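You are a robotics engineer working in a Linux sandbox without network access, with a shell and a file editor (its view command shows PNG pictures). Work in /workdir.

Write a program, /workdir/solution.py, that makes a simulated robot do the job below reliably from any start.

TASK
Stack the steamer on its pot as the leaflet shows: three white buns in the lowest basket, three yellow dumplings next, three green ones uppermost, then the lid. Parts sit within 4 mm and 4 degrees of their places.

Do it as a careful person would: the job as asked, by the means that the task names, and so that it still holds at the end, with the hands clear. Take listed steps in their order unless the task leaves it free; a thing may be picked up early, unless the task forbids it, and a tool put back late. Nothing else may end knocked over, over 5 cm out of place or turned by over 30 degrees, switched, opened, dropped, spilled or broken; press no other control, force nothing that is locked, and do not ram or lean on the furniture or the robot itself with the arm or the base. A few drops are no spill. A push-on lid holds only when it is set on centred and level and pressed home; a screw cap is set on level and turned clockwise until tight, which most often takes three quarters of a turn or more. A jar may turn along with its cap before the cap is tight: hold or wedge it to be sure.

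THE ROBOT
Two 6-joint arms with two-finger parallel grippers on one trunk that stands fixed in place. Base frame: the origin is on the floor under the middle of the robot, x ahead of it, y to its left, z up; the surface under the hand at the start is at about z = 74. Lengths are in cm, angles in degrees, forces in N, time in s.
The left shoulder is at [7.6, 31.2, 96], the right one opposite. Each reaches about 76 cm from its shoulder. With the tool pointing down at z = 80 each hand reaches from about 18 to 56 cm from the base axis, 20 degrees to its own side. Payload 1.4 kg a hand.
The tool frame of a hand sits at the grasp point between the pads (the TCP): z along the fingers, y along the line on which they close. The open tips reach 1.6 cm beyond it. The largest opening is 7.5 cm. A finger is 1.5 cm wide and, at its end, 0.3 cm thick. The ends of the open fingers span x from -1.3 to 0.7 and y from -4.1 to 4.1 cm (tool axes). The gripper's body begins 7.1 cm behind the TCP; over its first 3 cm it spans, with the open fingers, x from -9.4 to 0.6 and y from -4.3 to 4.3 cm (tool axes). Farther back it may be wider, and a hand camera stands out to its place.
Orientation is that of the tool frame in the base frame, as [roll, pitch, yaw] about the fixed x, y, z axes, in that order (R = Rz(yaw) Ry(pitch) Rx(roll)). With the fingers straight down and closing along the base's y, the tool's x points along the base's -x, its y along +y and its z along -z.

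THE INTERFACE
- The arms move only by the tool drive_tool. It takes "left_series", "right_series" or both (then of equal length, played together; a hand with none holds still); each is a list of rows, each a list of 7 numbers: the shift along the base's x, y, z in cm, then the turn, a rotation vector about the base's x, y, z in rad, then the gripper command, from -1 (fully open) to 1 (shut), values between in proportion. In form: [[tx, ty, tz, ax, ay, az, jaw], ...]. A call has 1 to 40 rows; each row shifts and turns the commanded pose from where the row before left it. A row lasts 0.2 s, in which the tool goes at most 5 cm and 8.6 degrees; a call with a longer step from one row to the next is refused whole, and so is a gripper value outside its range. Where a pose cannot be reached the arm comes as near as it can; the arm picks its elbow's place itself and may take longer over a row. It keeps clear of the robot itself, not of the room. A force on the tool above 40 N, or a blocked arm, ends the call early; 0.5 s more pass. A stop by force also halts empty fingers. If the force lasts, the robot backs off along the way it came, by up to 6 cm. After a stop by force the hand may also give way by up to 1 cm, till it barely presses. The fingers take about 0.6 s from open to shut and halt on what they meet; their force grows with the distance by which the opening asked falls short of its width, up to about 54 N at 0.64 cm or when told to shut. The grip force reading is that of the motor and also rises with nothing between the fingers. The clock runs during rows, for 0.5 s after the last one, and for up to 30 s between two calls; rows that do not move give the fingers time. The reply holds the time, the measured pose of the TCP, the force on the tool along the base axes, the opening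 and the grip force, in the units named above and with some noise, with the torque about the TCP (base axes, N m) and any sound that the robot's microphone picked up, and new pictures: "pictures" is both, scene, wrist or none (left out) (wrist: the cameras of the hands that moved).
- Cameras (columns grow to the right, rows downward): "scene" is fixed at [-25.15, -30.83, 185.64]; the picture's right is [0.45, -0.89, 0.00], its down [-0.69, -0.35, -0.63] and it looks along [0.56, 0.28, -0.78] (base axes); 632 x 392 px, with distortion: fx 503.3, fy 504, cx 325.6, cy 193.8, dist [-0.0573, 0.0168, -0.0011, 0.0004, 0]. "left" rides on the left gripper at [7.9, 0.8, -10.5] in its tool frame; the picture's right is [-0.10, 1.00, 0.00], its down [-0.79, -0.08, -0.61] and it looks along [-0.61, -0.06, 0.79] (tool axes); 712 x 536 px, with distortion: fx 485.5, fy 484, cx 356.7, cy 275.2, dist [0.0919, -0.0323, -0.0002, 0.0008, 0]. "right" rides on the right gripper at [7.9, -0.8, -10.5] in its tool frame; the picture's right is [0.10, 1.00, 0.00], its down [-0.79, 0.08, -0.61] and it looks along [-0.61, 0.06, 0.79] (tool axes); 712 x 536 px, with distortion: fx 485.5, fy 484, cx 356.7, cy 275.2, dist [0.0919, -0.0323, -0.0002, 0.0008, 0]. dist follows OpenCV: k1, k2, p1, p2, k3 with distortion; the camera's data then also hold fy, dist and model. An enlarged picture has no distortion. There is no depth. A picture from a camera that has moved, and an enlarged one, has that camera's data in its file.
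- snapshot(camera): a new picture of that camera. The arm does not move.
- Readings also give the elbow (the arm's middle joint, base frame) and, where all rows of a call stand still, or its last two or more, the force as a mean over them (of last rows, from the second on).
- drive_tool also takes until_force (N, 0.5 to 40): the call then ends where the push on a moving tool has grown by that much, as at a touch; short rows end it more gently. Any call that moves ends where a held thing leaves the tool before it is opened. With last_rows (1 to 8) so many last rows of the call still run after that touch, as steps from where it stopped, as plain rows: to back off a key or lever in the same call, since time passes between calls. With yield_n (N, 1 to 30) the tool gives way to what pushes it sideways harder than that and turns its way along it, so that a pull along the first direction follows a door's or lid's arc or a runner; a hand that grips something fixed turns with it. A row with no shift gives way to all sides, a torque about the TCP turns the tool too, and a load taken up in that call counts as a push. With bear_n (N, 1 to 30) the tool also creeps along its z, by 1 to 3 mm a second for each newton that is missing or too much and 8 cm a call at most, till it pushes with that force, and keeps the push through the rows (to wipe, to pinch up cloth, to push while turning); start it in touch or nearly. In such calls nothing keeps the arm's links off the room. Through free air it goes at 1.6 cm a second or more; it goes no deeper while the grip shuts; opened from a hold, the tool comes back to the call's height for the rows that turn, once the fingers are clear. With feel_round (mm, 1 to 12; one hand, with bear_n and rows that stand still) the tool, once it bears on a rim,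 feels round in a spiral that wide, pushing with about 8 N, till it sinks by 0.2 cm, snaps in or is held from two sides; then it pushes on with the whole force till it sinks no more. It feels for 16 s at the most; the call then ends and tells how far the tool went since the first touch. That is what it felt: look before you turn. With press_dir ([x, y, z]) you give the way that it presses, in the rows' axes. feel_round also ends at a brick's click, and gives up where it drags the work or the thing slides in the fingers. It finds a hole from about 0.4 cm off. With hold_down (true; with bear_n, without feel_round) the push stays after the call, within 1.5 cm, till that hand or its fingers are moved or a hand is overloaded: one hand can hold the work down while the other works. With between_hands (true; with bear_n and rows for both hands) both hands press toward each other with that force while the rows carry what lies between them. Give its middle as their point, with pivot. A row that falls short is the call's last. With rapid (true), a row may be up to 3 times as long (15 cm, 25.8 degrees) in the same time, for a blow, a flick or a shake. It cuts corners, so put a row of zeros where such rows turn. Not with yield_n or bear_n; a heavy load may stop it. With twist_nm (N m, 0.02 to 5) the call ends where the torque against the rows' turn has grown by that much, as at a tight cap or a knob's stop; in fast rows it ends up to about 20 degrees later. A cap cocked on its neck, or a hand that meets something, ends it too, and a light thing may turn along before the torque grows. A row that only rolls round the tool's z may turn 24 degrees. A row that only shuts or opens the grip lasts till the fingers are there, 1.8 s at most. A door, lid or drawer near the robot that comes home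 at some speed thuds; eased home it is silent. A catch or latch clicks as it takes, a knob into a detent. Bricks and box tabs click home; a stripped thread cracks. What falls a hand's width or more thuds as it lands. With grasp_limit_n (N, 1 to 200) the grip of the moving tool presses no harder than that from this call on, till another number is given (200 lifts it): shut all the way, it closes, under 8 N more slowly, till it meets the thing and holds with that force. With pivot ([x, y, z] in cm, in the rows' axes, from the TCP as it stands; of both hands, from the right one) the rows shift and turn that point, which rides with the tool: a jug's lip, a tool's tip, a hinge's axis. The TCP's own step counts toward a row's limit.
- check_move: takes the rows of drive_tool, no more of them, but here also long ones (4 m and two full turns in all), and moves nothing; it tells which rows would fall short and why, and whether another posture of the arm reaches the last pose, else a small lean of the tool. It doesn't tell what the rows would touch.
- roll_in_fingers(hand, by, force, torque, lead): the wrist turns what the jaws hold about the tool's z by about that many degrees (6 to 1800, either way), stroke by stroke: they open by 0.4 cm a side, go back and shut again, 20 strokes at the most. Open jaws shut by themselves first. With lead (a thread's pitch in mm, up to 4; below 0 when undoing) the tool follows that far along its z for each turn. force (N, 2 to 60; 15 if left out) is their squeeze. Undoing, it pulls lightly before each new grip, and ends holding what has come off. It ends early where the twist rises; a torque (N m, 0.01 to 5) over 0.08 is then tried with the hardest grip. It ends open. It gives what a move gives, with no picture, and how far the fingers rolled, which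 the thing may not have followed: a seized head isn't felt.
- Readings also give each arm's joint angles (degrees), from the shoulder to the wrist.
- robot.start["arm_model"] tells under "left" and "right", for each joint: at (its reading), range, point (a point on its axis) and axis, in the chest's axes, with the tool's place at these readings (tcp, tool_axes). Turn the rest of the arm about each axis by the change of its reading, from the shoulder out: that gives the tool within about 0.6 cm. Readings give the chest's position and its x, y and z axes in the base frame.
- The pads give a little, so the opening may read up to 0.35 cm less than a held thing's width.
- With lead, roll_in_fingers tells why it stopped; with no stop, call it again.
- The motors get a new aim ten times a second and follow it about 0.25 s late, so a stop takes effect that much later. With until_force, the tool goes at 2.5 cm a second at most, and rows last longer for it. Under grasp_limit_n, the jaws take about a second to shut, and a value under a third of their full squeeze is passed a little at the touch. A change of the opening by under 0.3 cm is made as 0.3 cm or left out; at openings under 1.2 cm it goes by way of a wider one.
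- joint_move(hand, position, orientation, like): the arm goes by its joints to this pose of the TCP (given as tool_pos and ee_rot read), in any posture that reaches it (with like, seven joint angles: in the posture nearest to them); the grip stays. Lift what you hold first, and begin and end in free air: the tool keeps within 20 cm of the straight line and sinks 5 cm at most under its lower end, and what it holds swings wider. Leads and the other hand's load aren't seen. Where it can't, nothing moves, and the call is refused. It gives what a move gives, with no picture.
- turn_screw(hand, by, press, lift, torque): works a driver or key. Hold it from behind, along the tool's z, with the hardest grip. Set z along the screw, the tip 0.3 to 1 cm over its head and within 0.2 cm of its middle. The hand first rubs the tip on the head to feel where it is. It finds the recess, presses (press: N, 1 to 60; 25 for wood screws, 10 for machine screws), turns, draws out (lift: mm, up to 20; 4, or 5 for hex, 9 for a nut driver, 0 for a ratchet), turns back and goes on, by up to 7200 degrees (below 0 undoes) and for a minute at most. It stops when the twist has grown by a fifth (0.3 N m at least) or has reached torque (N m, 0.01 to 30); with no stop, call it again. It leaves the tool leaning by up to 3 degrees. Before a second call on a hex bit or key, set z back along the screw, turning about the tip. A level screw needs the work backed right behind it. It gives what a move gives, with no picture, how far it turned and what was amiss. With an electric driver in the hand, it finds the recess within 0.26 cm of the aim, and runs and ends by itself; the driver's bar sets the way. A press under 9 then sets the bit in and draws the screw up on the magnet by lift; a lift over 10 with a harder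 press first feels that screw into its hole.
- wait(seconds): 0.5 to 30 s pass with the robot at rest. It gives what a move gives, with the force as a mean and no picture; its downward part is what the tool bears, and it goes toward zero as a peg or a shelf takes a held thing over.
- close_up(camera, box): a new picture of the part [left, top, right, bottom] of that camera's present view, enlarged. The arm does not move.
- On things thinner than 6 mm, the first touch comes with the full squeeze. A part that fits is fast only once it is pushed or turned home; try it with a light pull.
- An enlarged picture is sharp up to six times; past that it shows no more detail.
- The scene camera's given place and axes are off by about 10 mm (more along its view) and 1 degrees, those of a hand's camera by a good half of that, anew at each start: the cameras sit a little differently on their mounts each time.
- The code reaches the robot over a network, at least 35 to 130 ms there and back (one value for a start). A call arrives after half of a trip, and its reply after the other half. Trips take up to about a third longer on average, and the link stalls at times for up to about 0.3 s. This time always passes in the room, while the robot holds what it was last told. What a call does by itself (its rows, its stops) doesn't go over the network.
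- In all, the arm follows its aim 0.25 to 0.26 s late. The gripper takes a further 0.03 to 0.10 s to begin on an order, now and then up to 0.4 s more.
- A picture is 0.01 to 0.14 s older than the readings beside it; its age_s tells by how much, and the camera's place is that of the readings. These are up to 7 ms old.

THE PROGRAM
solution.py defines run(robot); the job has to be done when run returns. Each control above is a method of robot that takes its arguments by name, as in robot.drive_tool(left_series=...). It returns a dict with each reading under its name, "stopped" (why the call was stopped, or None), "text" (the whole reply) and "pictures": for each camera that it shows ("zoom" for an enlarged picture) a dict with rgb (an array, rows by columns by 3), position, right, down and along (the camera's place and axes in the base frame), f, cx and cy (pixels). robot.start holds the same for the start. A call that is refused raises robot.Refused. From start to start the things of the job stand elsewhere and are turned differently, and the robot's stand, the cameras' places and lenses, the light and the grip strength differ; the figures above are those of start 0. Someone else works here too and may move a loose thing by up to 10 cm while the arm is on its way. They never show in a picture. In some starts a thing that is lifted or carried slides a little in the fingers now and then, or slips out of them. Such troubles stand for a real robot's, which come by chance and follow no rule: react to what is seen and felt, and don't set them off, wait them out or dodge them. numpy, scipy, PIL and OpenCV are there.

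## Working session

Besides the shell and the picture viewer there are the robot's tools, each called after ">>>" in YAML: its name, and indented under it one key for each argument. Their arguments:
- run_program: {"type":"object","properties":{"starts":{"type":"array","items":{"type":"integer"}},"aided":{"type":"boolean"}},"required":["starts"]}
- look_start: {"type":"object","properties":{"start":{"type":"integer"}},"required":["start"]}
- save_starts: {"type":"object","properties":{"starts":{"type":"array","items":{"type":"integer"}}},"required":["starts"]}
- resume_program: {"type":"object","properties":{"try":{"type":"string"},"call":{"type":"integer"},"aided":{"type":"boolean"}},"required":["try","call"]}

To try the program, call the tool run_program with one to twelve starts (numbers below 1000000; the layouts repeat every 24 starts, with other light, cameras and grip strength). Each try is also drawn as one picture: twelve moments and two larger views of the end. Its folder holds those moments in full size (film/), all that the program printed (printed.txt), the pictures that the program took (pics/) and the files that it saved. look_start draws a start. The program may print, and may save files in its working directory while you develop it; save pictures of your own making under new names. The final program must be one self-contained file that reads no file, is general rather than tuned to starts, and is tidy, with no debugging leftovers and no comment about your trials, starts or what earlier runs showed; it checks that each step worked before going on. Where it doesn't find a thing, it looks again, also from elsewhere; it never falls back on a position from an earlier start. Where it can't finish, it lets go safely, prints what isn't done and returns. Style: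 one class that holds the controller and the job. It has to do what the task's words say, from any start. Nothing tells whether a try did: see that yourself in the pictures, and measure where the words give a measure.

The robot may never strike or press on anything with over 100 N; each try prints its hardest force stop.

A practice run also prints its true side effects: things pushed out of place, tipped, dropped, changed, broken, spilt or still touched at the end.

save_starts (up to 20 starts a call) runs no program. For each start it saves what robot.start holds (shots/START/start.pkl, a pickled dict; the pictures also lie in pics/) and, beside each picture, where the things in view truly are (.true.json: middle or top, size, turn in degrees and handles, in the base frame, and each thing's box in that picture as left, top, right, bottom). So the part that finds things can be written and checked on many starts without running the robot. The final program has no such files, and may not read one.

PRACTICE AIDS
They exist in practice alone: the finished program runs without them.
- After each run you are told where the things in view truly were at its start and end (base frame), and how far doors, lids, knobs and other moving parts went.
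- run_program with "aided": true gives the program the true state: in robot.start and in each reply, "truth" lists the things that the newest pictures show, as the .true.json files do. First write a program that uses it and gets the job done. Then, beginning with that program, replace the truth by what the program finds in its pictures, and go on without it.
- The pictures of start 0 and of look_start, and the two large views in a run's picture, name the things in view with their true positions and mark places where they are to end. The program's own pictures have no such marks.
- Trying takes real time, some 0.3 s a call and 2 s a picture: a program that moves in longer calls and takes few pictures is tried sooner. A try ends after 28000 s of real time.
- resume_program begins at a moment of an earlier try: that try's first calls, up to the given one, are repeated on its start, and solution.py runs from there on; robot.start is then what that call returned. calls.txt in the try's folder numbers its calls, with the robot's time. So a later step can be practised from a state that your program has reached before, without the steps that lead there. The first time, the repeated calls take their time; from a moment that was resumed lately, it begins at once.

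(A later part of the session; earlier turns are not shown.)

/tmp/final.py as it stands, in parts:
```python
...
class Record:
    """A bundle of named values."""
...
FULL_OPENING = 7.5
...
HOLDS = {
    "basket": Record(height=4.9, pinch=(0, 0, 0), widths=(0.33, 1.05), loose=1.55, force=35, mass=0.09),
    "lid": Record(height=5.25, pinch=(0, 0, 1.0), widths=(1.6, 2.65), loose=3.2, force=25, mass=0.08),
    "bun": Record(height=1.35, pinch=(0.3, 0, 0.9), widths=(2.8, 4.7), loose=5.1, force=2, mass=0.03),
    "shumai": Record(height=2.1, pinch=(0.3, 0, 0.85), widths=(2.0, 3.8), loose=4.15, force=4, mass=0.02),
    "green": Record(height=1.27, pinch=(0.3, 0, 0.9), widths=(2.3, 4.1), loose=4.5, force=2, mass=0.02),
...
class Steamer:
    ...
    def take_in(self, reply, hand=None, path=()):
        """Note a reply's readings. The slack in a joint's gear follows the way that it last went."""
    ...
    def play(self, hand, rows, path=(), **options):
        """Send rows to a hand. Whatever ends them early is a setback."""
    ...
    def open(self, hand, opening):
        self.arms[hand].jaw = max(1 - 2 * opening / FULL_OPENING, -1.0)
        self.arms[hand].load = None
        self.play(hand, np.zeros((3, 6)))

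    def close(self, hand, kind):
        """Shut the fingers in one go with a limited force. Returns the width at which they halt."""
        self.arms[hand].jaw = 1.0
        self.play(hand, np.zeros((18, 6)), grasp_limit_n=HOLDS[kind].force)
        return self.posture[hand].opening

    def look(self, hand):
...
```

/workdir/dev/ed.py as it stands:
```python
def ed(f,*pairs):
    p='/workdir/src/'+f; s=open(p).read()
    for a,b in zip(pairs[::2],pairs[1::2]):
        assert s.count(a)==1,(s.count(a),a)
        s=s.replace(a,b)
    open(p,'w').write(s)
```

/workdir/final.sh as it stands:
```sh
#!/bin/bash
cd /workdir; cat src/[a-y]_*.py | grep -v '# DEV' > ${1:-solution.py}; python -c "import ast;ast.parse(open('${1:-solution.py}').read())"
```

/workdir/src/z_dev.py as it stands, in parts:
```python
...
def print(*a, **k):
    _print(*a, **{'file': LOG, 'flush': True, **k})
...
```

```bash
cd /workdir; cat src/f_job.py
```

```text
    # ------------------------------------------------------------ surveying
    def survey(self):
        """Look over the table from both sides, learn the arms' errors and find all parts."""
        views = []
        for hand in HANDS:
            self.drive(hand, [parked(hand)], FREE_PACE)
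        for hand in HANDS:
            for pose in SURVEY[hand]:
                self.drive(hand, [inverse(hand, tool_pose(*pose))[0]], FREE_PACE)
                views.append(self.look(hand))
            self.drive(hand, [parked(hand)], FREE_PACE)
        self.take_stock(views)
        self.take_pot(views if self.of_kind("pot") else self.seek("pot"))
        self.recover()
        self.find_board()
        self.homes = [self.place(thing) for thing in self.things if thing.kind in ("basket", "lid")]

    def take_stock(self, views):
        """Go through the views three times: roughly, to find the parts, and to fit all of them together."""
        def start_over(doubt):
            self.covariance[:len(doubt), :len(doubt)] += doubt
            for hand in HANDS:
                self.learn_fingertips([view for view in views if view.hand == hand])
            for view in views:
                self.enter(view)

        now, first_doubt = self.posture, self.covariance.copy()
        start_over(0 * first_doubt)
        self.rough_in(views)
        start_over(2 * self.covariance)
        for kind, count in PARTS.items():
            self.discover(kind, views, count)
        for thing in self.things:
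            self.loosen(thing, 0.7 * np.array(STANDING))
        start_over(0.2 * first_doubt)
        for view in views * 2:
            self.study(view)
        self.assume(now)

    def take_pot(self, views):
        """Make the pot that these views show the base of the stack. The leaflet stands behind it."""
        self.base.thing, now = self.of_kind("pot")[0], self.posture
        self.handles = self.read_handles(views, self.base.thing)
        if self.leaflet is None:
            self.leaflet = frame(self.place(self.base.thing), self.handles * UP) @ frame((0, -LEAFLET_BEHIND, 0))
        before = apply(inv(self.leaflet), [self.place(self.base.thing)])[0, 1]
        self.leaflet = self.leaflet @ frame((0, min(before - SHAPES["pot"].radius, 0), 0))
        self.assume(now)

    def of_kind(self, kind):
        return [thing for thing in self.things if thing.kind == kind]

    def lose(self, thing):
        """Strike off a thing that is not where it was thought to be."""
        self.last_places[thing.kind] = self.place(thing)
        self.things.remove(thing)
        for slot in (self.base, *self.slots):
            if slot.thing is thing:
                slot.thing = None

    def peer(self, target, steepness, views):
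        """Add a view of a place to others, from somewhere else than they were taken, if there is such a post."""
        last = views[-1].hand if views else None
        for hand in sorted(HANDS, key=lambda name: norm(target - shoulder(name)) + 15 * (name == last)):
            with suppress(Setback):
                self.watch(hand, self.viewpoint(hand, target, steepness, unlike=[view.pose[:3, 3] for view in views]))
                views.append(self.look(hand))
                return

    def seek(self, kind):
        """Look for a missing part: round the place where it was, then all over the table. Returns its views."""
        targets = [(np.array([x, y, TABLE]), steepness, np.inf) for steepness in (60, 80) for x, y in SEARCH_PLACES]
        if kind in self.last_places:
            place = self.last_places.pop(kind)
            below = [self.place(t)[2] for t in self.things if norm((self.place(t) - place)[:2]) < WALL]
            targets[:0] = [(np.array([*place[:2], max(below, default=TABLE) + 2]), 65, 20)] * 3
        views, tried = [], np.full((1, 3), np.inf)
        for target, steepness, reach in targets:
            self.peer(target, steepness, views)
            places = self.free_places(kind, target, reach)
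            scores = self.search(kind, views[-8:], places) * (cdist(places, tried).min(1) > 2)
            print("seek", kind, target.round(1), scores.max(initial=0).round(2), len(places) and places[scores.argmax()].round(1))  # DEV
            if scores.max(initial=0) > 0.5:
                tried, close = np.vstack([tried, places[scores.argmax()]]), []
                for steepness in (70, 50, 40, 40) if kind in LAYERS else (60, 50):
                    self.peer(tried[-1] + middle(kind), steepness, close)
                now = self.posture
                found = self.discover(kind, close, 1, tried[-1], 3, RESTS.get(kind, ()))
                for view in close if found else ():
                    self.study(view)
                self.assume(now)
                if found:
                    return close
                views += close
        raise Impasse(f"a {kind} is not to be found")

    # ------------------------------------------------------------ the leaflet
    def lay_out(self):
        """The leaflet's steps, each a list of slots to fill."""
        def slot(kind, below, offset=(0, 0, 0)):
            lift = 5.8 if kind in LAYERS else FOOT + 3.0
            self.slots.append(Record(kind=kind, below=below, offset=offset, lift=lift, thing=None, tries=0))
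            return self.slots[-1]

        steps, below = [], self.base
        for kind in LAYERS:
            below = slot("basket", below)
            steps += [[below], [slot(kind, below, RING * level(angle)) for angle in (-90, 30, 150)]]
        return steps + [[slot("lid", below)]]

    def slot_places(self, slot):
        """Where a slot's part belongs, as told by the part below it and as told by the pot."""
        below = slot.below.thing
        seat = self.place(below) + seat_height(slot.kind, below.kind) * UP
        turns = self.handles + np.r_[self.turn(below), 0]
        bases = frame([seat, (*self.place(self.base.thing)[:2], seat[2])], np.outer(turns, UP))
        return apply(bases, [slot.offset])[:, 0]

    def slot_pose(self, slot):
        """The pose to aim at: between the two places, as far as the play of a seat allows."""
        near, far = self.slot_places(slot)
        play = np.inf if slot.kind in LAYERS else 0.12
        return frame(near + unit(far - near) * min(0.5 * norm(far - near), play), self.handles * UP)

    def misfit(self, slot):
        """How far a slot's part is off: sideways, in height, in tilt and in the turn of its slats."""
        off = self.place(slot.thing) - self.slot_places(slot)
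        tilt = np.degrees(norm(self.pose(slot.thing)[:2, 2]))
        return np.abs([norm(off[:, :2], axis=1).max(), off[0, 2], tilt, self.turn(slot.thing)])

    def is_right(self, slot):
        """Whether a placed part is to stay. The limits widen with each new try."""
        limits = np.array(SOFT_LIMITS if slot.kind in LAYERS else LIMITS)
        return (self.misfit(slot) < limits * (0.9 + 0.1 * slot.tries)).all()

    def seat(self, slot):
        """Learn from a basket's being seated: it is level, at a known height over the part below."""
        def seating(state):
            return (inv(self.pose(slot.below.thing, state)) @ self.pose(slot.thing, state))[..., 2, [0, 1, 3]]

        if slot.kind == "basket":
            height = seat_height(slot.kind, slot.below.kind)
            self.correct(seating, np.array([0, 0, height]), np.diag([0.003, 0.003, 0.02]) ** 2)

    # ------------------------------------------------------------ picking and placing
    def lift_for(self, thing):
        """How far above its grip the hand must be to clear a thing, and the basket that it may lie in."""
        within = any(norm((self.place(thing) - self.place(basket))[:2]) < WALL for basket in self.of_kind("basket"))
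        return 5.8 if within and thing.kind in LAYERS else LIFT

    def confirm(self, hand, thing):
        """Look whether a thing and its loose neighbours are still where they were."""
        self.look(hand)
        for other in self.things:
            loose = other is thing or not (self.is_placed(other) or self.riders(other))
            if loose and other.misses and norm(self.place(other) - self.place(thing)) < 15:
                self.lose(other)
                raise Setback(f"a {other.kind} is no longer where it was")

    def inspect(self, thing, hands):
        """Measure how a thing lies in the hand, where it may have slid."""
        self.loosen(thing, CARRIED)
        seen = [thing in self.look(hand).seen for hand in hands]
        if thing.misses and not any(seen):
            raise Setback(f"the {thing.kind} is not seen in the {thing.hand} hand")

    def pick(self, thing, plan):
        """Grasp a thing as planned and lift it, with a check at each stage."""
        hand, lift, hold = plan.hand, self.lift_for(thing), HOLDS[thing.kind]
        grasp = frame(-self.centre(thing)) @ self.pose(thing) @ plan.grip

        def goal(height):
            return self.over(hand, frame(self.centre(thing)) @ grasp, height)

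        self.open(hand, plan.opening)
        self.travel(hand, self.reach(hand, goal(lift)))
        thing.misses = 0
        self.confirm(hand, thing)
        self.settle(hand, goal(lift), ROUGH, tries=3)
        self.arms[hand].retreat = lift
        self.slide(hand, goal(0.9))
        self.confirm(hand, thing)
        self.settle(hand, goal(0), GRASPING, hovering=True)
        self.settle(hand, goal(0), GRASPING)
        if norm(step(self.tool(hand), goal(0))[:3]) > 0.6:
            self.failures.append(goal(0))
            self.loosen(thing, NUDGED)
            raise Setback(f"the {hand} hand does not get to the {thing.kind}")
        width = self.close(hand, thing.kind)
        print("closed", thing.kind, width, step(self.tool(hand), goal(0)).round(2))  # DEV
        if not hold.widths[0] < width < hold.widths[1]:
            self.failures.append(goal(0))
            self.open(hand, plan.opening)
            self.lose(thing)
            raise Setback(f"the fingers missed the {thing.kind}")
        self.take_up(thing, plan)
        if thing.kind in LAYERS:
            self.look(hand)
        held = self.own_pose(thing)
        self.withdraw(hand)
        if self.posture[hand].opening < width - 0.25:
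            self.inspect(thing, (hand,))
            if norm(step(held, self.own_pose(thing))[:3]) > 1:
                raise Setback(f"the {thing.kind} hangs too loosely in the {hand} hand")

    def take_up(self, thing, plan):
        """Hand a thing over to the fingers, which have drawn it to their middle."""
        arm = self.arms[plan.hand]
        for slot in self.slots:
            if slot.thing is thing:
                slot.thing = None
        held = inv(self.tool(plan.hand)) @ self.pose(thing) @ plan.tipping
        held[1, 3] -= (held @ inv(plan.tipping) @ plan.grip)[1, 3]
        self.reset(thing, held, SLID if thing.kind == "basket" else (0.08, 0.05, 0.08, 2, 2), plan.hand)
        thing.slats_doubt += 4 ** 2
        arm.load = thing
        if thing.kind in LAYERS:
            depth = np.r_[0.06 * (inv(held) @ self.mount(plan.hand))[:3, 3], 0, 0, 0]
            self.forget(arm.errors["illusion"], np.diag(ARM_ERRORS["illusion"][1]) ** 2 + np.outer(depth, depth))

    def put(self, thing, slot, post):
        """Carry the held thing to its slot and let go there, while the other hand watches from its post."""
        hand, observer = thing.hand, OTHER[thing.hand]
        carry = Record(hand=hand, thing=thing, slot=slot, setting=self.plan_setting(thing, slot), lead=np.zeros(3))
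        for _ in range(3):
            self.travel(hand, self.reach(hand, self.goal(carry, slot.lift + 0.5)))
            post = self.stand_by(observer, slot, self.goal(carry), post)
            self.reconsider(carry, (hand, observer))
            if norm(step(self.tool(hand), self.goal(carry, slot.lift))) < 10:
                break
        self.trim(carry, ROUGH, slot.lift)
        self.arms[hand].retreat = slot.lift
        set_down, tries = (self.set_in, 3) if thing.kind in LAYERS else (self.set_on, 4)
        for _ in range(tries):
            if set_down(carry):
                break
        self.release(hand, self.slot_pose(slot)[2, 3], slot)

    def goal(self, carry, height=0):
        """The tool's pose, a height above where it is to let go of what it carries."""
        pose = frame(carry.lead) @ self.slot_pose(carry.slot) @ carry.setting @ inv(self.own_pose(carry.thing))
        return self.over(carry.hand, pose, height)

    def reconsider(self, carry, hands):
        """Look at a carried thing and at the part that is to take it, and plan anew how to set it down."""
        below = carry.slot.below.thing
        self.inspect(carry.thing, hands)
        if below.misses and not self.riders(below):
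            self.look(OTHER[carry.hand])
        if below.misses > 1:
            raise Setback(f"the {below.kind} is no longer where it was")
        carry.setting = self.plan_setting(carry.thing, carry.slot)

    def trim(self, carry, tolerance, height=0, **options):
        self.settle(carry.hand, self.goal(carry, height), tolerance, self.own_pose(carry.thing)[:3, 3], **options)

    def landing(self, carry):
        return self.sunk(carry.hand, self.goal(carry), self.own_pose(carry.thing)[:3, 3])

    def lower(self, carry, leeway=np.inf):
        """Lower a carried thing by the shoulder alone, as long as it keeps within a leeway of its place."""
        hand = carry.hand
        for _ in range(3):
            if self.landing(carry)[1] > self.posture[hand].joints[1] + 0.3:
                self.drive(hand, [self.landing(carry)], 0.3)
            pose = self.tool(hand, joints=self.landing(carry)) @ self.own_pose(carry.thing)
            if norm(step(self.slot_pose(carry.slot), pose)[:2]) > leeway:
                break

    def set_in(self, carry):
        """Lower a dumpling into its basket, as far as the rim leaves the fingers room. Tells whether it is there."""
        self.slide(carry.hand, self.goal(carry, 1.0))
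        self.trim(carry, AIMING, hovering=True)
        gap = self.clearance(carry.hand, self.landing(carry)[None], HOLDS[carry.thing.kind].loose)[0]
        carry.setting[2, 3] = min(carry.setting[2, 3] + np.clip(RIM_GAP - gap, 0, DROPS[1]), DROPS[-1])
        print("   gap %.2f drop %.2f" % (gap, carry.setting[2, 3]))  # DEV
        self.trim(carry, AIMING, hovering=True, tries=3)
        self.lower(carry)
        self.trim(carry, SETTING, tries=3)
        error = step(self.slot_pose(carry.slot) @ carry.setting, self.pose(carry.thing))
        print("down?", error.round(2))  # DEV
        return error[2] < 0.45 and norm(error[:2]) < 0.22

    def set_on(self, carry):
        """Lower a basket or the lid onto the stack. Tells whether it is seated; a next try aims against the miss."""
        observer = OTHER[carry.hand]
        self.slide(carry.hand, self.goal(carry, FOOT + 0.8))
        self.reconsider(carry, (observer,))
        self.trim(carry, SEATING, hovering=True)
        self.lower(carry, 0.22)
        self.inspect(carry.thing, (observer,))
        error = step(self.slot_pose(carry.slot), self.pose(carry.thing))
        print("seated?", error.round(2), round(self.turn(carry.thing), 1))  # DEV
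        carry.lead[:2] -= 0.4 * np.clip(error[:2], -0.3, 0.3)
        return error[2] < 0.45 and norm(error[:2]) < 0.2 and abs(self.turn(carry.thing)) < 1.5

    def release(self, hand, height, slot=None):
        """Let go of what a hand holds, which then rests at a height, and draw the hand away."""
        thing = self.arms[hand].load
        self.hand_over(thing, height, slot)
        joints = self.solve(hand, np.array([self.tool(hand), *self.way_out(hand)]))[0]
        openings = HOLDS[thing.kind].loose + np.array([0.8, 0.4, 0])
        gaps = np.array([self.clearance(hand, joints, opening, thing).min() for opening in openings])
        self.open(hand, openings[np.argmax(gaps > min(gaps[-1] - 0.03, 0.45))])
        print("   release", self.robot.n, gaps.round(2), self.posture[hand].opening)  # DEV
        self.withdraw(hand)

    def hand_over(self, thing, height, slot):
        """Note that a thing has left the hand, and which slot it fills."""
        self.leave(thing, height, (0.15, 0.15, 0.03, 0.5, 0.5) if thing.kind in LAYERS else (0.2, 0.2, 0.25, 2, 2))
        thing.slats_doubt += 2 ** 2
        if slot:
            slot.thing = thing
            slot.tries += 1
            self.loosen(slot.below.thing, (0.04, 0.04, 0, 0, 0))

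    def way_out(self, hand):
        """Poses by which empty fingers leave a thing: back along their length, then up."""
        back = self.tool(hand) @ frame((0, 0, -1.5))
        return self.over(hand, back, 1.2), self.over(hand, back, self.arms[hand].retreat)

    def withdraw(self, hand):
        """Take the hand up out of what it is in."""
        arm = self.arms[hand]
        if arm.retreat:
            poses = [self.over(hand, self.tool(hand), arm.retreat)] if arm.load else self.way_out(hand)
            arm.retreat = 0
            self.slide(hand, *poses)

    def watch(self, hand, post):
        """Bring a hand's camera to a post, with the fingers out of its view."""
        if abs(self.posture[hand].joints - post).max() > 5:
            self.travel(hand, post)
        if self.arms[hand].jaw > -1:
            self.open(hand, FULL_OPENING)

    def stand_by(self, observer, slot, end, post=None):
        """Watch a slot from a post that is clear of the other hand, which lets go there in the pose end."""
        hand = OTHER[observer]
        busy = [self.solve(hand, self.over(hand, end, height))[0] for height in (0, slot.lift + 0.5)]
        if post is None or self.clearance(observer, post[None], FULL_OPENING, other=busy)[0] < 1.5:
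            target = self.place(slot.below.thing) + 7 * UP
            post = self.viewpoint(observer, target, 22 if slot.kind in LAYERS else 50, busy)
        self.watch(observer, post)
        return post

    def put_aside(self, hand):
        """Set what a hand holds down at a free home. A dumpling may roll there, so it has to be found anew."""
        thing = self.arms[hand].load
        pose = self.plan_aside(thing)
        self.travel(hand, self.reach(hand, self.over(hand, pose, LIFT)))
        self.arms[hand].retreat = LIFT
        self.slide(hand, self.over(hand, pose, 0.8))
        self.settle(hand, pose, SETTING)
        self.release(hand, BOARD_TOP if thing.kind in LAYERS else TABLE)
        self.loosen(thing, NUDGED)
        if thing.kind in LAYERS:
            self.lose(thing)

    # ------------------------------------------------------------ the job
    def choose(self, slot):
        """The part for a slot, and the plan for it. One that has strayed into the basket comes first."""
        free = [slot.thing] if slot.thing else [t for t in self.of_kind(slot.kind) if not self.is_placed(t)]
        strays = [thing for thing in free if norm((self.place(thing) - self.place(self.base.thing))[:2]) < WALL]
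        options = []
        for thing in sorted(strays or free, key=lambda t: -self.place(t)[1]):
            plan = self.plan(thing, slot)
            options.append((plan.merit, thing, plan))
            if plan.end is None: print("plan stray", thing.kind, self.centre(thing).round(1), plan.hand, round(plan.merit, 2), round(plan.opening, 1), plan.note)  # DEV
            if plan.end is not None: print("plan", thing.kind, self.place(thing).round(1), plan.hand, round(plan.merit, 2), round(plan.opening, 1),  # DEV
                  "tilt", np.degrees(np.arccos(-plan.end[2, 2])).round(), "incline", np.degrees(np.arcsin(plan.end[2, 1])).round(), "lean", norm(step(np.eye(4), plan.tipping)[3:]).round(),  # DEV
                  "heads", bearing((self.pose(thing) @ plan.grip)[:3, 2]).round(), bearing(plan.end[:3, 2]).round())  # DEV
            if plan.merit > 0.8:
                break
        merit, thing, plan = max(options, key=lambda option: option[0])
        if not np.isfinite(merit):
            raise Setback(f"no hold was found for a {slot.kind}")
        return thing, plan

    def fill(self, slot):
        """Bring a part into a slot, or set the one in it anew."""
        self.recover()
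        thing, plan = self.choose(slot)
        if plan.end is None:
            self.pick(thing, plan)
            self.put_aside(plan.hand)
            raise Setback(f"a stray {thing.kind} had to go back to the board first")
        post = self.stand_by(OTHER[plan.hand], slot, plan.end)
        self.pick(thing, plan)
        self.put(thing, slot, post)

    def review(self, slots):
        """Look at the parts of a step with both cameras, until each has been seen twice."""
        things = [slot.thing for slot in slots]
        target = np.mean([self.place(thing) for thing in things], 0) + 3 * UP
        hands = sorted(HANDS, key=lambda hand: norm(self.tool(hand)[:3, 3] - target))
        views = []
        for hand in hands * 2:
            with suppress(Setback):
                steepness = 70 if slots[0].kind in LAYERS else 55
                self.watch(hand, self.viewpoint(hand, target, steepness, unlike=[view.pose[:3, 3] for view in views]))
                views.append(self.look(hand))
                for thing in things:
                    if thing.misses and not any(thing in view.seen for view in views):
                        self.loosen(thing, SLID)
                        self.study(views[-1])
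            sightings = [sum(thing in view.seen for view in views) for thing in things]
            if min(sightings) >= 2:
                break
        for slot in slots: print("reviewed", slot.kind, self.misfit(slot).round(2), sightings)  # DEV
        for thing, count in zip(things, sightings):
            if not count:
                if thing.misses:
                    self.lose(thing)
                raise Setback(f"the {thing.kind} is not seen at its place")

    def free_hands(self):
        for hand in HANDS:
            self.withdraw(hand)
            if self.arms[hand].load:
                self.put_aside(hand)

    def recover(self):
        """Get ready for a pick: the hands are free, and all parts are known."""
        self.free_hands()
        for thing in list(self.things):
            if thing.misses > 1 and not self.is_placed(thing) and not self.riders(thing):
                self.lose(thing)
        for kind, count in PARTS.items():
            while len(self.of_kind(kind)) < count:
                views = self.seek(kind)
                if kind == "pot":
                    self.take_pot(views)

    def complete(self, slots):
        """Do one step of the leaflet, and mend it until it is right."""
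        for _ in range(8 + 2 * len(slots)):
            try:
                for slot in slots:
                    if not slot.thing:
                        self.fill(slot)
                self.free_hands()
                self.review(slots)
                wrong = [slot for slot in slots if not self.is_right(slot)]
                if not wrong:
                    self.seat(slots[0])
                    return
                for slot in wrong:
                    self.fill(slot)
            except Setback as setback:
                print(f"Setback: {setback}.")
        raise Impasse(f"the step with the {slots[0].kind} did not succeed")

    def sign_off(self, slot):
        """Tell how a slot's part sits, and whether that is within the task's limits."""
        misfit = self.misfit(slot)
        print(f"The {slot.kind} is {10 * norm(misfit[:2]):.1f} mm and {misfit[2:].max():.1f} degrees off its place.")
        return (misfit < TASK_LIMITS).all()

    def wind_up(self):
        """Set down what is still held, and take both hands clear of the work."""
        for _ in range(3):
            try:
                self.free_hands()
                for hand in HANDS:
                    self.travel(hand, parked(hand))
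                return
            except (Setback, self.robot.Refused) as setback:
                print(f"Setback: {setback}.")
        print("The hands are not parked.")

    def run(self):
        """Do the job as far as it can be done, and tell what is left."""
        steps, done = self.lay_out(), []
        try:
            self.survey()
            for slots in steps:
                self.complete(slots)
                done += [slot for slot in slots if self.sign_off(slot)]
        except Exception as trouble:
            traceback.print_exc(file=LOG)  # DEV
            print(f"Stopped: {trouble}.")
        self.wind_up()
        undone = [slot.kind for slot in self.slots if slot not in done]
        print("Not in place: " + ", ".join(undone) if undone else "The steamer is stacked.")


def run(robot):
    Steamer(robot).run()
```

```bash
cd /workdir; grep -n "opening=" src/*.py; grep -n "def __init__" -A32 src/b_est.py | head -70; grep -n "def assume" -A12 src/*.py; cat dev/ed.py; cat src/z_dev.py
```

```text
src/b_est.py:20:            self.posture[hand] = Record(joints=joints, slack=np.zeros(6), opening=FULL_OPENING)
src/d_plan.py:107:            plans.append(Record(hand=hand, merit=merit[i], opening=opening, grip=grips[i, pick[i].argmax()],
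src/d_plan.py:151:            plans.append(Record(hand=hand, merit=merit.max() - 3, opening=opening, tipping=np.eye(4), end=None,
src/d_plan.py:197:            plans.append(Record(hand=hand, merit=merit[i], opening=4.0, grip=tipping[i] @ grips[i], tipping=tipping[i],
src/e_move.py:10:            posture[name] = Record(joints=joints, slack=slack, opening=reply[name + "_gripper_width"])
4:    def __init__(self, robot):
5-        self.robot = robot
6-        self.random = np.random.default_rng(0)
7-        self.things, self.slots, self.homes, self.failures, self.last_places = [], [], [], [], {}
8-        self.board = self.leaflet = self.handles = None
9-        self.base = Record(kind="pot", thing=None)
10-        self.state = np.concatenate([usual for _ in HANDS for usual, _ in ARM_ERRORS.values()]).astype(float)
11-        self.covariance = np.diag(np.concatenate([spread for _ in HANDS for _, spread in ARM_ERRORS.values()]) ** 2)
12-        self.arms, self.posture = {}, {}
13-        for i, hand in enumerate(HANDS):
14-            joints = self.read_joints(robot.start, hand)
15-            first = 6 * len(ARM_ERRORS) * i
16-            self.arms[hand] = Record(
17-                aim=joints.copy(), jaw=-1.0, extra_lag=np.zeros((2, 6)), load=None, retreat=0,
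18-                mount=inv(self.read_pose(robot.start, hand)) @ self.read_camera(robot.start["pictures"][hand]),
19-                errors={name: slice(first + 6 * k, first + 6 * k + 6) for k, name in enumerate(ARM_ERRORS)})
20-            self.posture[hand] = Record(joints=joints, slack=np.zeros(6), opening=FULL_OPENING)
21-
22-    # ------------------------------------------------------------ readings
23-    @staticmethod
24-    def read_pose(reply, hand):
25-        turn = Rotation.from_euler("xyz", reply[hand + "_ee_rot"], degrees=True).as_rotvec(degrees=True)
26-        return frame(reply[hand + "_tool_pos"], turn)
27-
28-    @staticmethod
29-    def read_camera(picture):
30-        axes = np.array([picture["right"], picture["down"], picture["along"]], float).T
31-        return frame(picture["position"], Rotation.from_matrix(axes).as_rotvec(degrees=True))
32-
33-    def read_joints(self, reply, hand):
34-        """The joint readings, sharpened by the tool's place, which is read more finely."""
35-        joints = np.array(reply[hand + "_joint angles"], float)[[0, 1, 3, 4, 5, 6]] - (0, 0, 0, 0, 90, 0)
36-        if hand == "left":
src/b_est.py:44:    def assume(self, posture):
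src/b_est.py-45-        """Take the arms to be in this posture; the part of their error that is local fades."""
src/b_est.py-46-        for hand in HANDS:
src/b_est.py-47-            keep = np.exp(-norm(posture[hand].joints - self.posture[hand].joints) / 20)
src/b_est.py-48-            wobble = self.arms[hand].errors["wobble"]
src/b_est.py-49-            self.state[wobble] *= keep
src/b_est.py-50-            self.covariance[wobble] *= keep
src/b_est.py-51-            self.covariance[:, wobble] *= keep
src/b_est.py-52-            self.covariance[wobble, wobble] += (1 - keep ** 2) * np.diag(ARM_ERRORS["wobble"][1]) ** 2
src/b_est.py-53-        self.posture = dict(posture)
src/b_est.py-54-
src/b_est.py-55-    def tool(self, hand, state=None, joints=None):
src/b_est.py-56-        """Where the tool truly is at the present joint readings, or would be at others."""
def ed(f,*pairs):
    p='/workdir/src/'+f; s=open(p).read()
    for a,b in zip(pairs[::2],pairs[1::2]):
        assert s.count(a)==1,(s.count(a),a)
        s=s.replace(a,b)
    open(p,'w').write(s)


# ======================================================================== DEV
import pickle, time, traceback
np.set_printoptions(precision=2, suppress=True, linewidth=190)
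KIND = {'steamer pot': 'pot', 'steamer basket': 'basket', 'steamer lid': 'lid', 'pork bun': 'bun', 'shumai dumpling': 'shumai', 'cabbage dumpling': 'green'}
LOG = open('dev.log', 'w')
def log(*a):
    print(*a, file=LOG, flush=True)
_print = print
def print(*a, **k):
    _print(*a, **{'file': LOG, 'flush': True, **k})
def overlay(v):
    im = v.rgb[..., ::-1].copy()
    cs, _ = cv2.findContours(v.clear, cv2.RETR_LIST, cv2.CHAIN_APPROX_SIMPLE); cv2.drawContours(im, cs, -1, (255, 128, 0), 1)
    for th, sup, odd, n, px, f in getattr(v, 'log', []):
        for u, k in zip(px, f): cv2.circle(im, tuple((u * 16).astype(int).tolist()), 14, (0, 0, 255) if k else (255, 0, 255), -1, cv2.LINE_AA, 4)
        cv2.putText(im, '%s %.2f %.0f' % (th.kind[:2], sup, odd), tuple((px.mean(0) - (35, 0)).astype(int).tolist()), 0, .5, (255, 0, 0) if sup > .55 and odd < 40 else (0, 255, 255), 2)
    return im
EV = []
def pack(S, x):
    if isinstance(x, list): return [pack(S, y) for y in x]
    if isinstance(x, dict): return {k: pack(S, y) for k, y in x.items()}
    if isinstance(x, Record):
        if hasattr(x, 'soft'): return ('view', x.n)
        if hasattr(x, 'part'): return ('thing', x.id)
        if hasattr(x, 'below'): return ('slot', [i for i, o in enumerate(S.slots) if o is x][0])
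        return ('record', dict(x.__dict__))
    return x
def op(name):
    def method(self, *a):
        self.depth += 1; packed = [pack(self, x) for x in a] if self.depth == 1 else None
        try: return getattr(Show, name)(self, *a)
        finally:
            self.depth -= 1
            if not self.depth: EV.append(('op', self.robot.n, name, packed, None if name == 'assume' else {t.id: (t.kind, self.place(t), t.hand) for t in self.things}))
    return method
class Spy:
    def __init__(s, robot):
        s.r = robot; s.start = robot.start; s.Refused = robot.Refused; s.n = 0; s.truth = None; s.clock = 0; s.last = robot.start
    def __getattr__(s, name):
        def call(**k):
            r = getattr(s.r, name)(**k); s.n += 1
            if name == 'snapshot': s.truth = r.get('truth')
            if r.get('truth'): EV.append(('truth', s.n, name, [(KIND.get(t['name'], t['name']), *t['centre'], t.get('yaw', 0), t.get('tilt', 0)) for t in r['truth']]))
            if 'left_grip_force' in r: EV.append(('feel', s.n, r['clock'], {h: (r[h + '_gripper_width'], r[h + '_grip_force'], *r[h + '_wrist_force']) for h in HANDS}))
            if r.get('stopped') or 'heard' in r.get('text', '').lower() or 'sound' in r.get('text', '').lower(): print('EVENT', s.n, r.get('stopped'), [l for l in r['text'].split('\n') if 'sound' in l.lower() or 'heard' in l.lower()])
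            if 'clock' in r: s.clock = r['clock']; s.last = r
            return r
        return call
class Show(Steamer):
    def slat_bearing(self, basket): return bearing(self.pose(basket)[:3, :3] @ level(basket.slats))
    shots = 0; moves = []; depth = 0; ids = 0
    def add(self, *a):
        t = super().add(*a); self.ids += 1; t.id = self.ids; return t
    pot = property(lambda self: self.base.thing)
    def develop(self, hand, picture):
        v = super().develop(hand, picture); v.rgb = np.asarray(picture['rgb']); v.truth = self.robot.truth; v.n = self.robot.n
        EV.append(('view', v.n, hand, {k: x for k, x in picture.items() if k != 'rgb'})); return v
    def true_of(self, v, th):
        c = [t for t in v.truth or [] if KIND.get(t['name']) == th.kind]
        mid = apply(self.pose(th), [(0, 0, SHAPES[th.kind].height / 2)])[0]
        if not c: return None, mid
        t = min(c, key=lambda t: norm(np.array(t['centre']) - mid - getattr(self, 'gauge', 0)))
        return (t if norm(np.array(t['centre']) - mid) < 6 else None), mid
    def study(self, v):
        v.log = []
        super().study(v)
        if self.pot is not None:
            im = overlay(v); cv2.imwrite('v%03d.jpg' % v.n, im, [cv2.IMWRITE_JPEG_QUALITY, 85])
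            s = []
            t, mid = self.true_of(v, self.pot)
            if t: self.gauge = np.array(t['centre']) - mid
            for th, sup, odd, n, px, f in v.log:
                x = '%s%s %.2f/%.0f' % (th.kind[:2], '*' if th.hand else '', sup, odd) + ('' if any(th is o for o in v.seen) else ' MISS')
                t, mid = self.true_of(v, th)
                if t and (th.hand or norm(mid[:2] - self.place(self.pot)[:2]) < 8 or norm(mid - self.tool(v.hand)[:3, 3]) < 10):
                    x += ' e%s tl%.0f/%s' % ((mid + getattr(self, 'gauge', 0) - t['centre']).round(2), np.degrees(np.arccos(min(1, self.pose(th)[2, 2]))), t['tilt'])
                    s.append(x)
                elif 'MISS' in x or not v.truth and th.hand: s.append(x)
            for b, ang, share, cnt in getattr(v, 'slats', []):
                t, mid = self.true_of(v, b)
                rd = bearing(self.pose(b)[:3, :3] @ level(ang))
                s.append('sl%s %.1f sh%.2f n%d est %.1f' % ('*' if b.hand else '', wrap(rd - (t['yaw'] if t else self.handles), 180), share, cnt, wrap(self.slat_bearing(b) - (t['yaw'] if t else self.handles), 180)))
            v.slats = []
            print('   look', v.n, v.hand[0], 't%.0f' % self.robot.clock, len(v.seen), '|', ' | '.join(s))
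        return v
    def drive(self, hand, path, pace):
        q0 = self.posture[hand].joints; a0 = self.arms[hand].aim
        super().drive(hand, path, pace)
        self.moves.append(dict(hand=hand, q0=q0, a0=a0, path=np.array(path), q=self.posture[hand].joints, aim=self.arms[hand].aim, n=self.robot.n, load=self.arms[hand].load and self.arms[hand].load.kind, held=self.arms[hand].load and self.own_pose(self.arms[hand].load)))
    def settle(self, hand, goal, tolerance, point=(0, 0, 0), **k):
        def err(): return step(self.tool(hand, joints=self.sunk(hand, goal, point) if k.get('hovering') else None) @ frame(point), goal @ frame(point))
        n = self.robot.n; e0 = err()
        ok = super().settle(hand, goal, tolerance, point, **k)
        print('   settle' + 'H' * k.get('hovering', 0), self.robot.n, ok, self.robot.n - n, e0, '->', err())
        return ok
    def take_pot(self, views):
        super().take_pot(views); print('handles %.1f' % self.handles)
class Dev(Show):
    def is_right(self, slot):
        return super().is_right(slot) or NO_MENDING
NO_MENDING = False
for name in ('assume', 'study', 'take_stock', 'take_pot', 'find_board', 'discover', 'take_up', 'hand_over', 'loosen', 'lose', 'seat'): setattr(Dev, name, op(name))
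def run(robot):
    S = Dev(Spy(robot)); t0 = time.process_time()
    try:
        EXPERIMENT(S) if 'EXPERIMENT' in globals() else S.run()
    except Exception:
        print(traceback.format_exc()); _print(traceback.format_exc()[-600:])
    pickle.dump(S.moves, open('moves.pkl', 'wb'))
    start = {k: x for k, x in robot.start.items() if k != 'pictures'}; start['pictures'] = {c: {k: x for k, x in p.items() if k != 'rgb'} for c, p in robot.start['pictures'].items()}
    pickle.dump((start, EV), open('events.pkl', 'wb'))
    print('END', S.robot.n, S.robot.clock)
    _print('calls', S.robot.n, 'clock', S.robot.clock, 'cpu %.0f' % (time.process_time() - t0))
```

```bash
cd /workdir; cp -r src src_v9; ls; cat dev/brief.py
```

```text
dev
final.sh
mk.sh
pics
runs
shots
solution.py
src
src_v1
src_v2
src_v3
src_v4
src_v5
src_v6
src_v7
src_v8
src_v9
start0
import sys,re
run=sys.argv[1]; lo=int(sys.argv[2]) if len(sys.argv)>2 else 0; hi=int(sys.argv[3]) if len(sys.argv)>3 else 10**9
mode=sys.argv[4] if len(sys.argv)>4 else 'b'
n=0
for l in open(f'/workdir/runs/{run}/dev.log'):
    m=re.match(r'\s+(look|settleH?) (\d+)',l)
    if m: n=int(m.group(2))
    if not lo<=n<=hi: continue
    l=re.sub(r' +',' ',l.rstrip()).replace('[ ','[').replace(' ]',']')
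    if mode=='b':
        if re.match(r' (look|route|viewpoint|setting)|discover',l): continue
        if l.startswith(' settle') and 'True' in l: continue
        print(n,l[:170])
    elif mode=='m':
        if re.match(r' (route|viewpoint)|discover',l): continue
        if l.startswith(' look'):
            p=l.split(' | '); l=' | '.join([p[0]]+[x for x in p[1:] if '*' in x and not x.startswith('sl') or 'MISS' in x])
        print(l[:220])
    else: print(l[:330])
```

```bash
cd /workdir/dev; cat > /tmp/e1.py <<'EOF'
from ed import ed
ed('e_move.py',
'''            posture[name] = Record(joints=joints, slack=slack, opening=reply[name + "_gripper_width"])
''','''            posture[name] = Record(joints=joints, slack=slack, opening=reply[name + "_gripper_width"],
                                   grip=reply[name + "_grip_force"])
''',
'''        """Shut the fingers in one go with a limited force. Returns the width at which they halt."""
        self.arms[hand].jaw = 1.0
        self.play(hand, np.zeros((18, 6)), grasp_limit_n=HOLDS[kind].force)
        return self.posture[hand].opening
''','''        """Shut the fingers with a limited force, and anew if they halt short of it. Returns their opening."""
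        hold = HOLDS[kind]
        for again in range(3):
            if again:
                self.open(hand, hold.loose)
            self.arms[hand].jaw = 1.0
            self.play(hand, np.zeros((18, 6)), grasp_limit_n=hold.force)
            first = self.posture[hand]
            self.take_in(self.robot.wait(seconds=0.5))
            now = self.posture[hand]
            print("   grip", kind, first.opening, first.grip, now.opening, now.grip)  # DEV
            if (first.grip + now.grip) / 2 > 0.8 * hold.force or not hold.widths[0] < now.opening < hold.widths[1]:
                break
        return now.opening
''')
ed('b_est.py','slack=np.zeros(6), opening=FULL_OPENING)','slack=np.zeros(6), opening=FULL_OPENING, grip=0)')
EOF
PYTHONPATH=. python /tmp/e1.py; cd ..; ./final.sh /tmp/final.py; python dev/lint.py /tmp/final.py; awk 'length>120' /tmp/final.py; wc /tmp/final.py; cat dev/feel.py; ls runs | tail -15
```

```text
unused top ['run']
Record unused methods []
Setback unused methods []
Impasse unused methods []
Steamer unused methods []
unused fields []
no docstring: ['__init__']
  1965  12613 106411 /tmp/final.py
from ana import *
run,lo,hi=sys.argv[1],int(sys.argv[2]),int(sys.argv[3])
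start,EV=load(run)
for e in EV:
    if e[0]=='feel' and lo<=e[1]<=hi: print(e[1],e[2],e[3]['left'],e[3]['right'])
039_start2
039_start4
039_start7
040_start64
040_start65
040_start66
040_start67
040_start68
040_start69
040_start70
040_start71
040_start72
040_start73
040_start74
040_start75
```

```bash
cd /workdir; ./final.sh; grep -c DEV solution.py; wc solution.py; cp -r src src_v10
```

```text
0
  1965  12613 106411 solution.py
```

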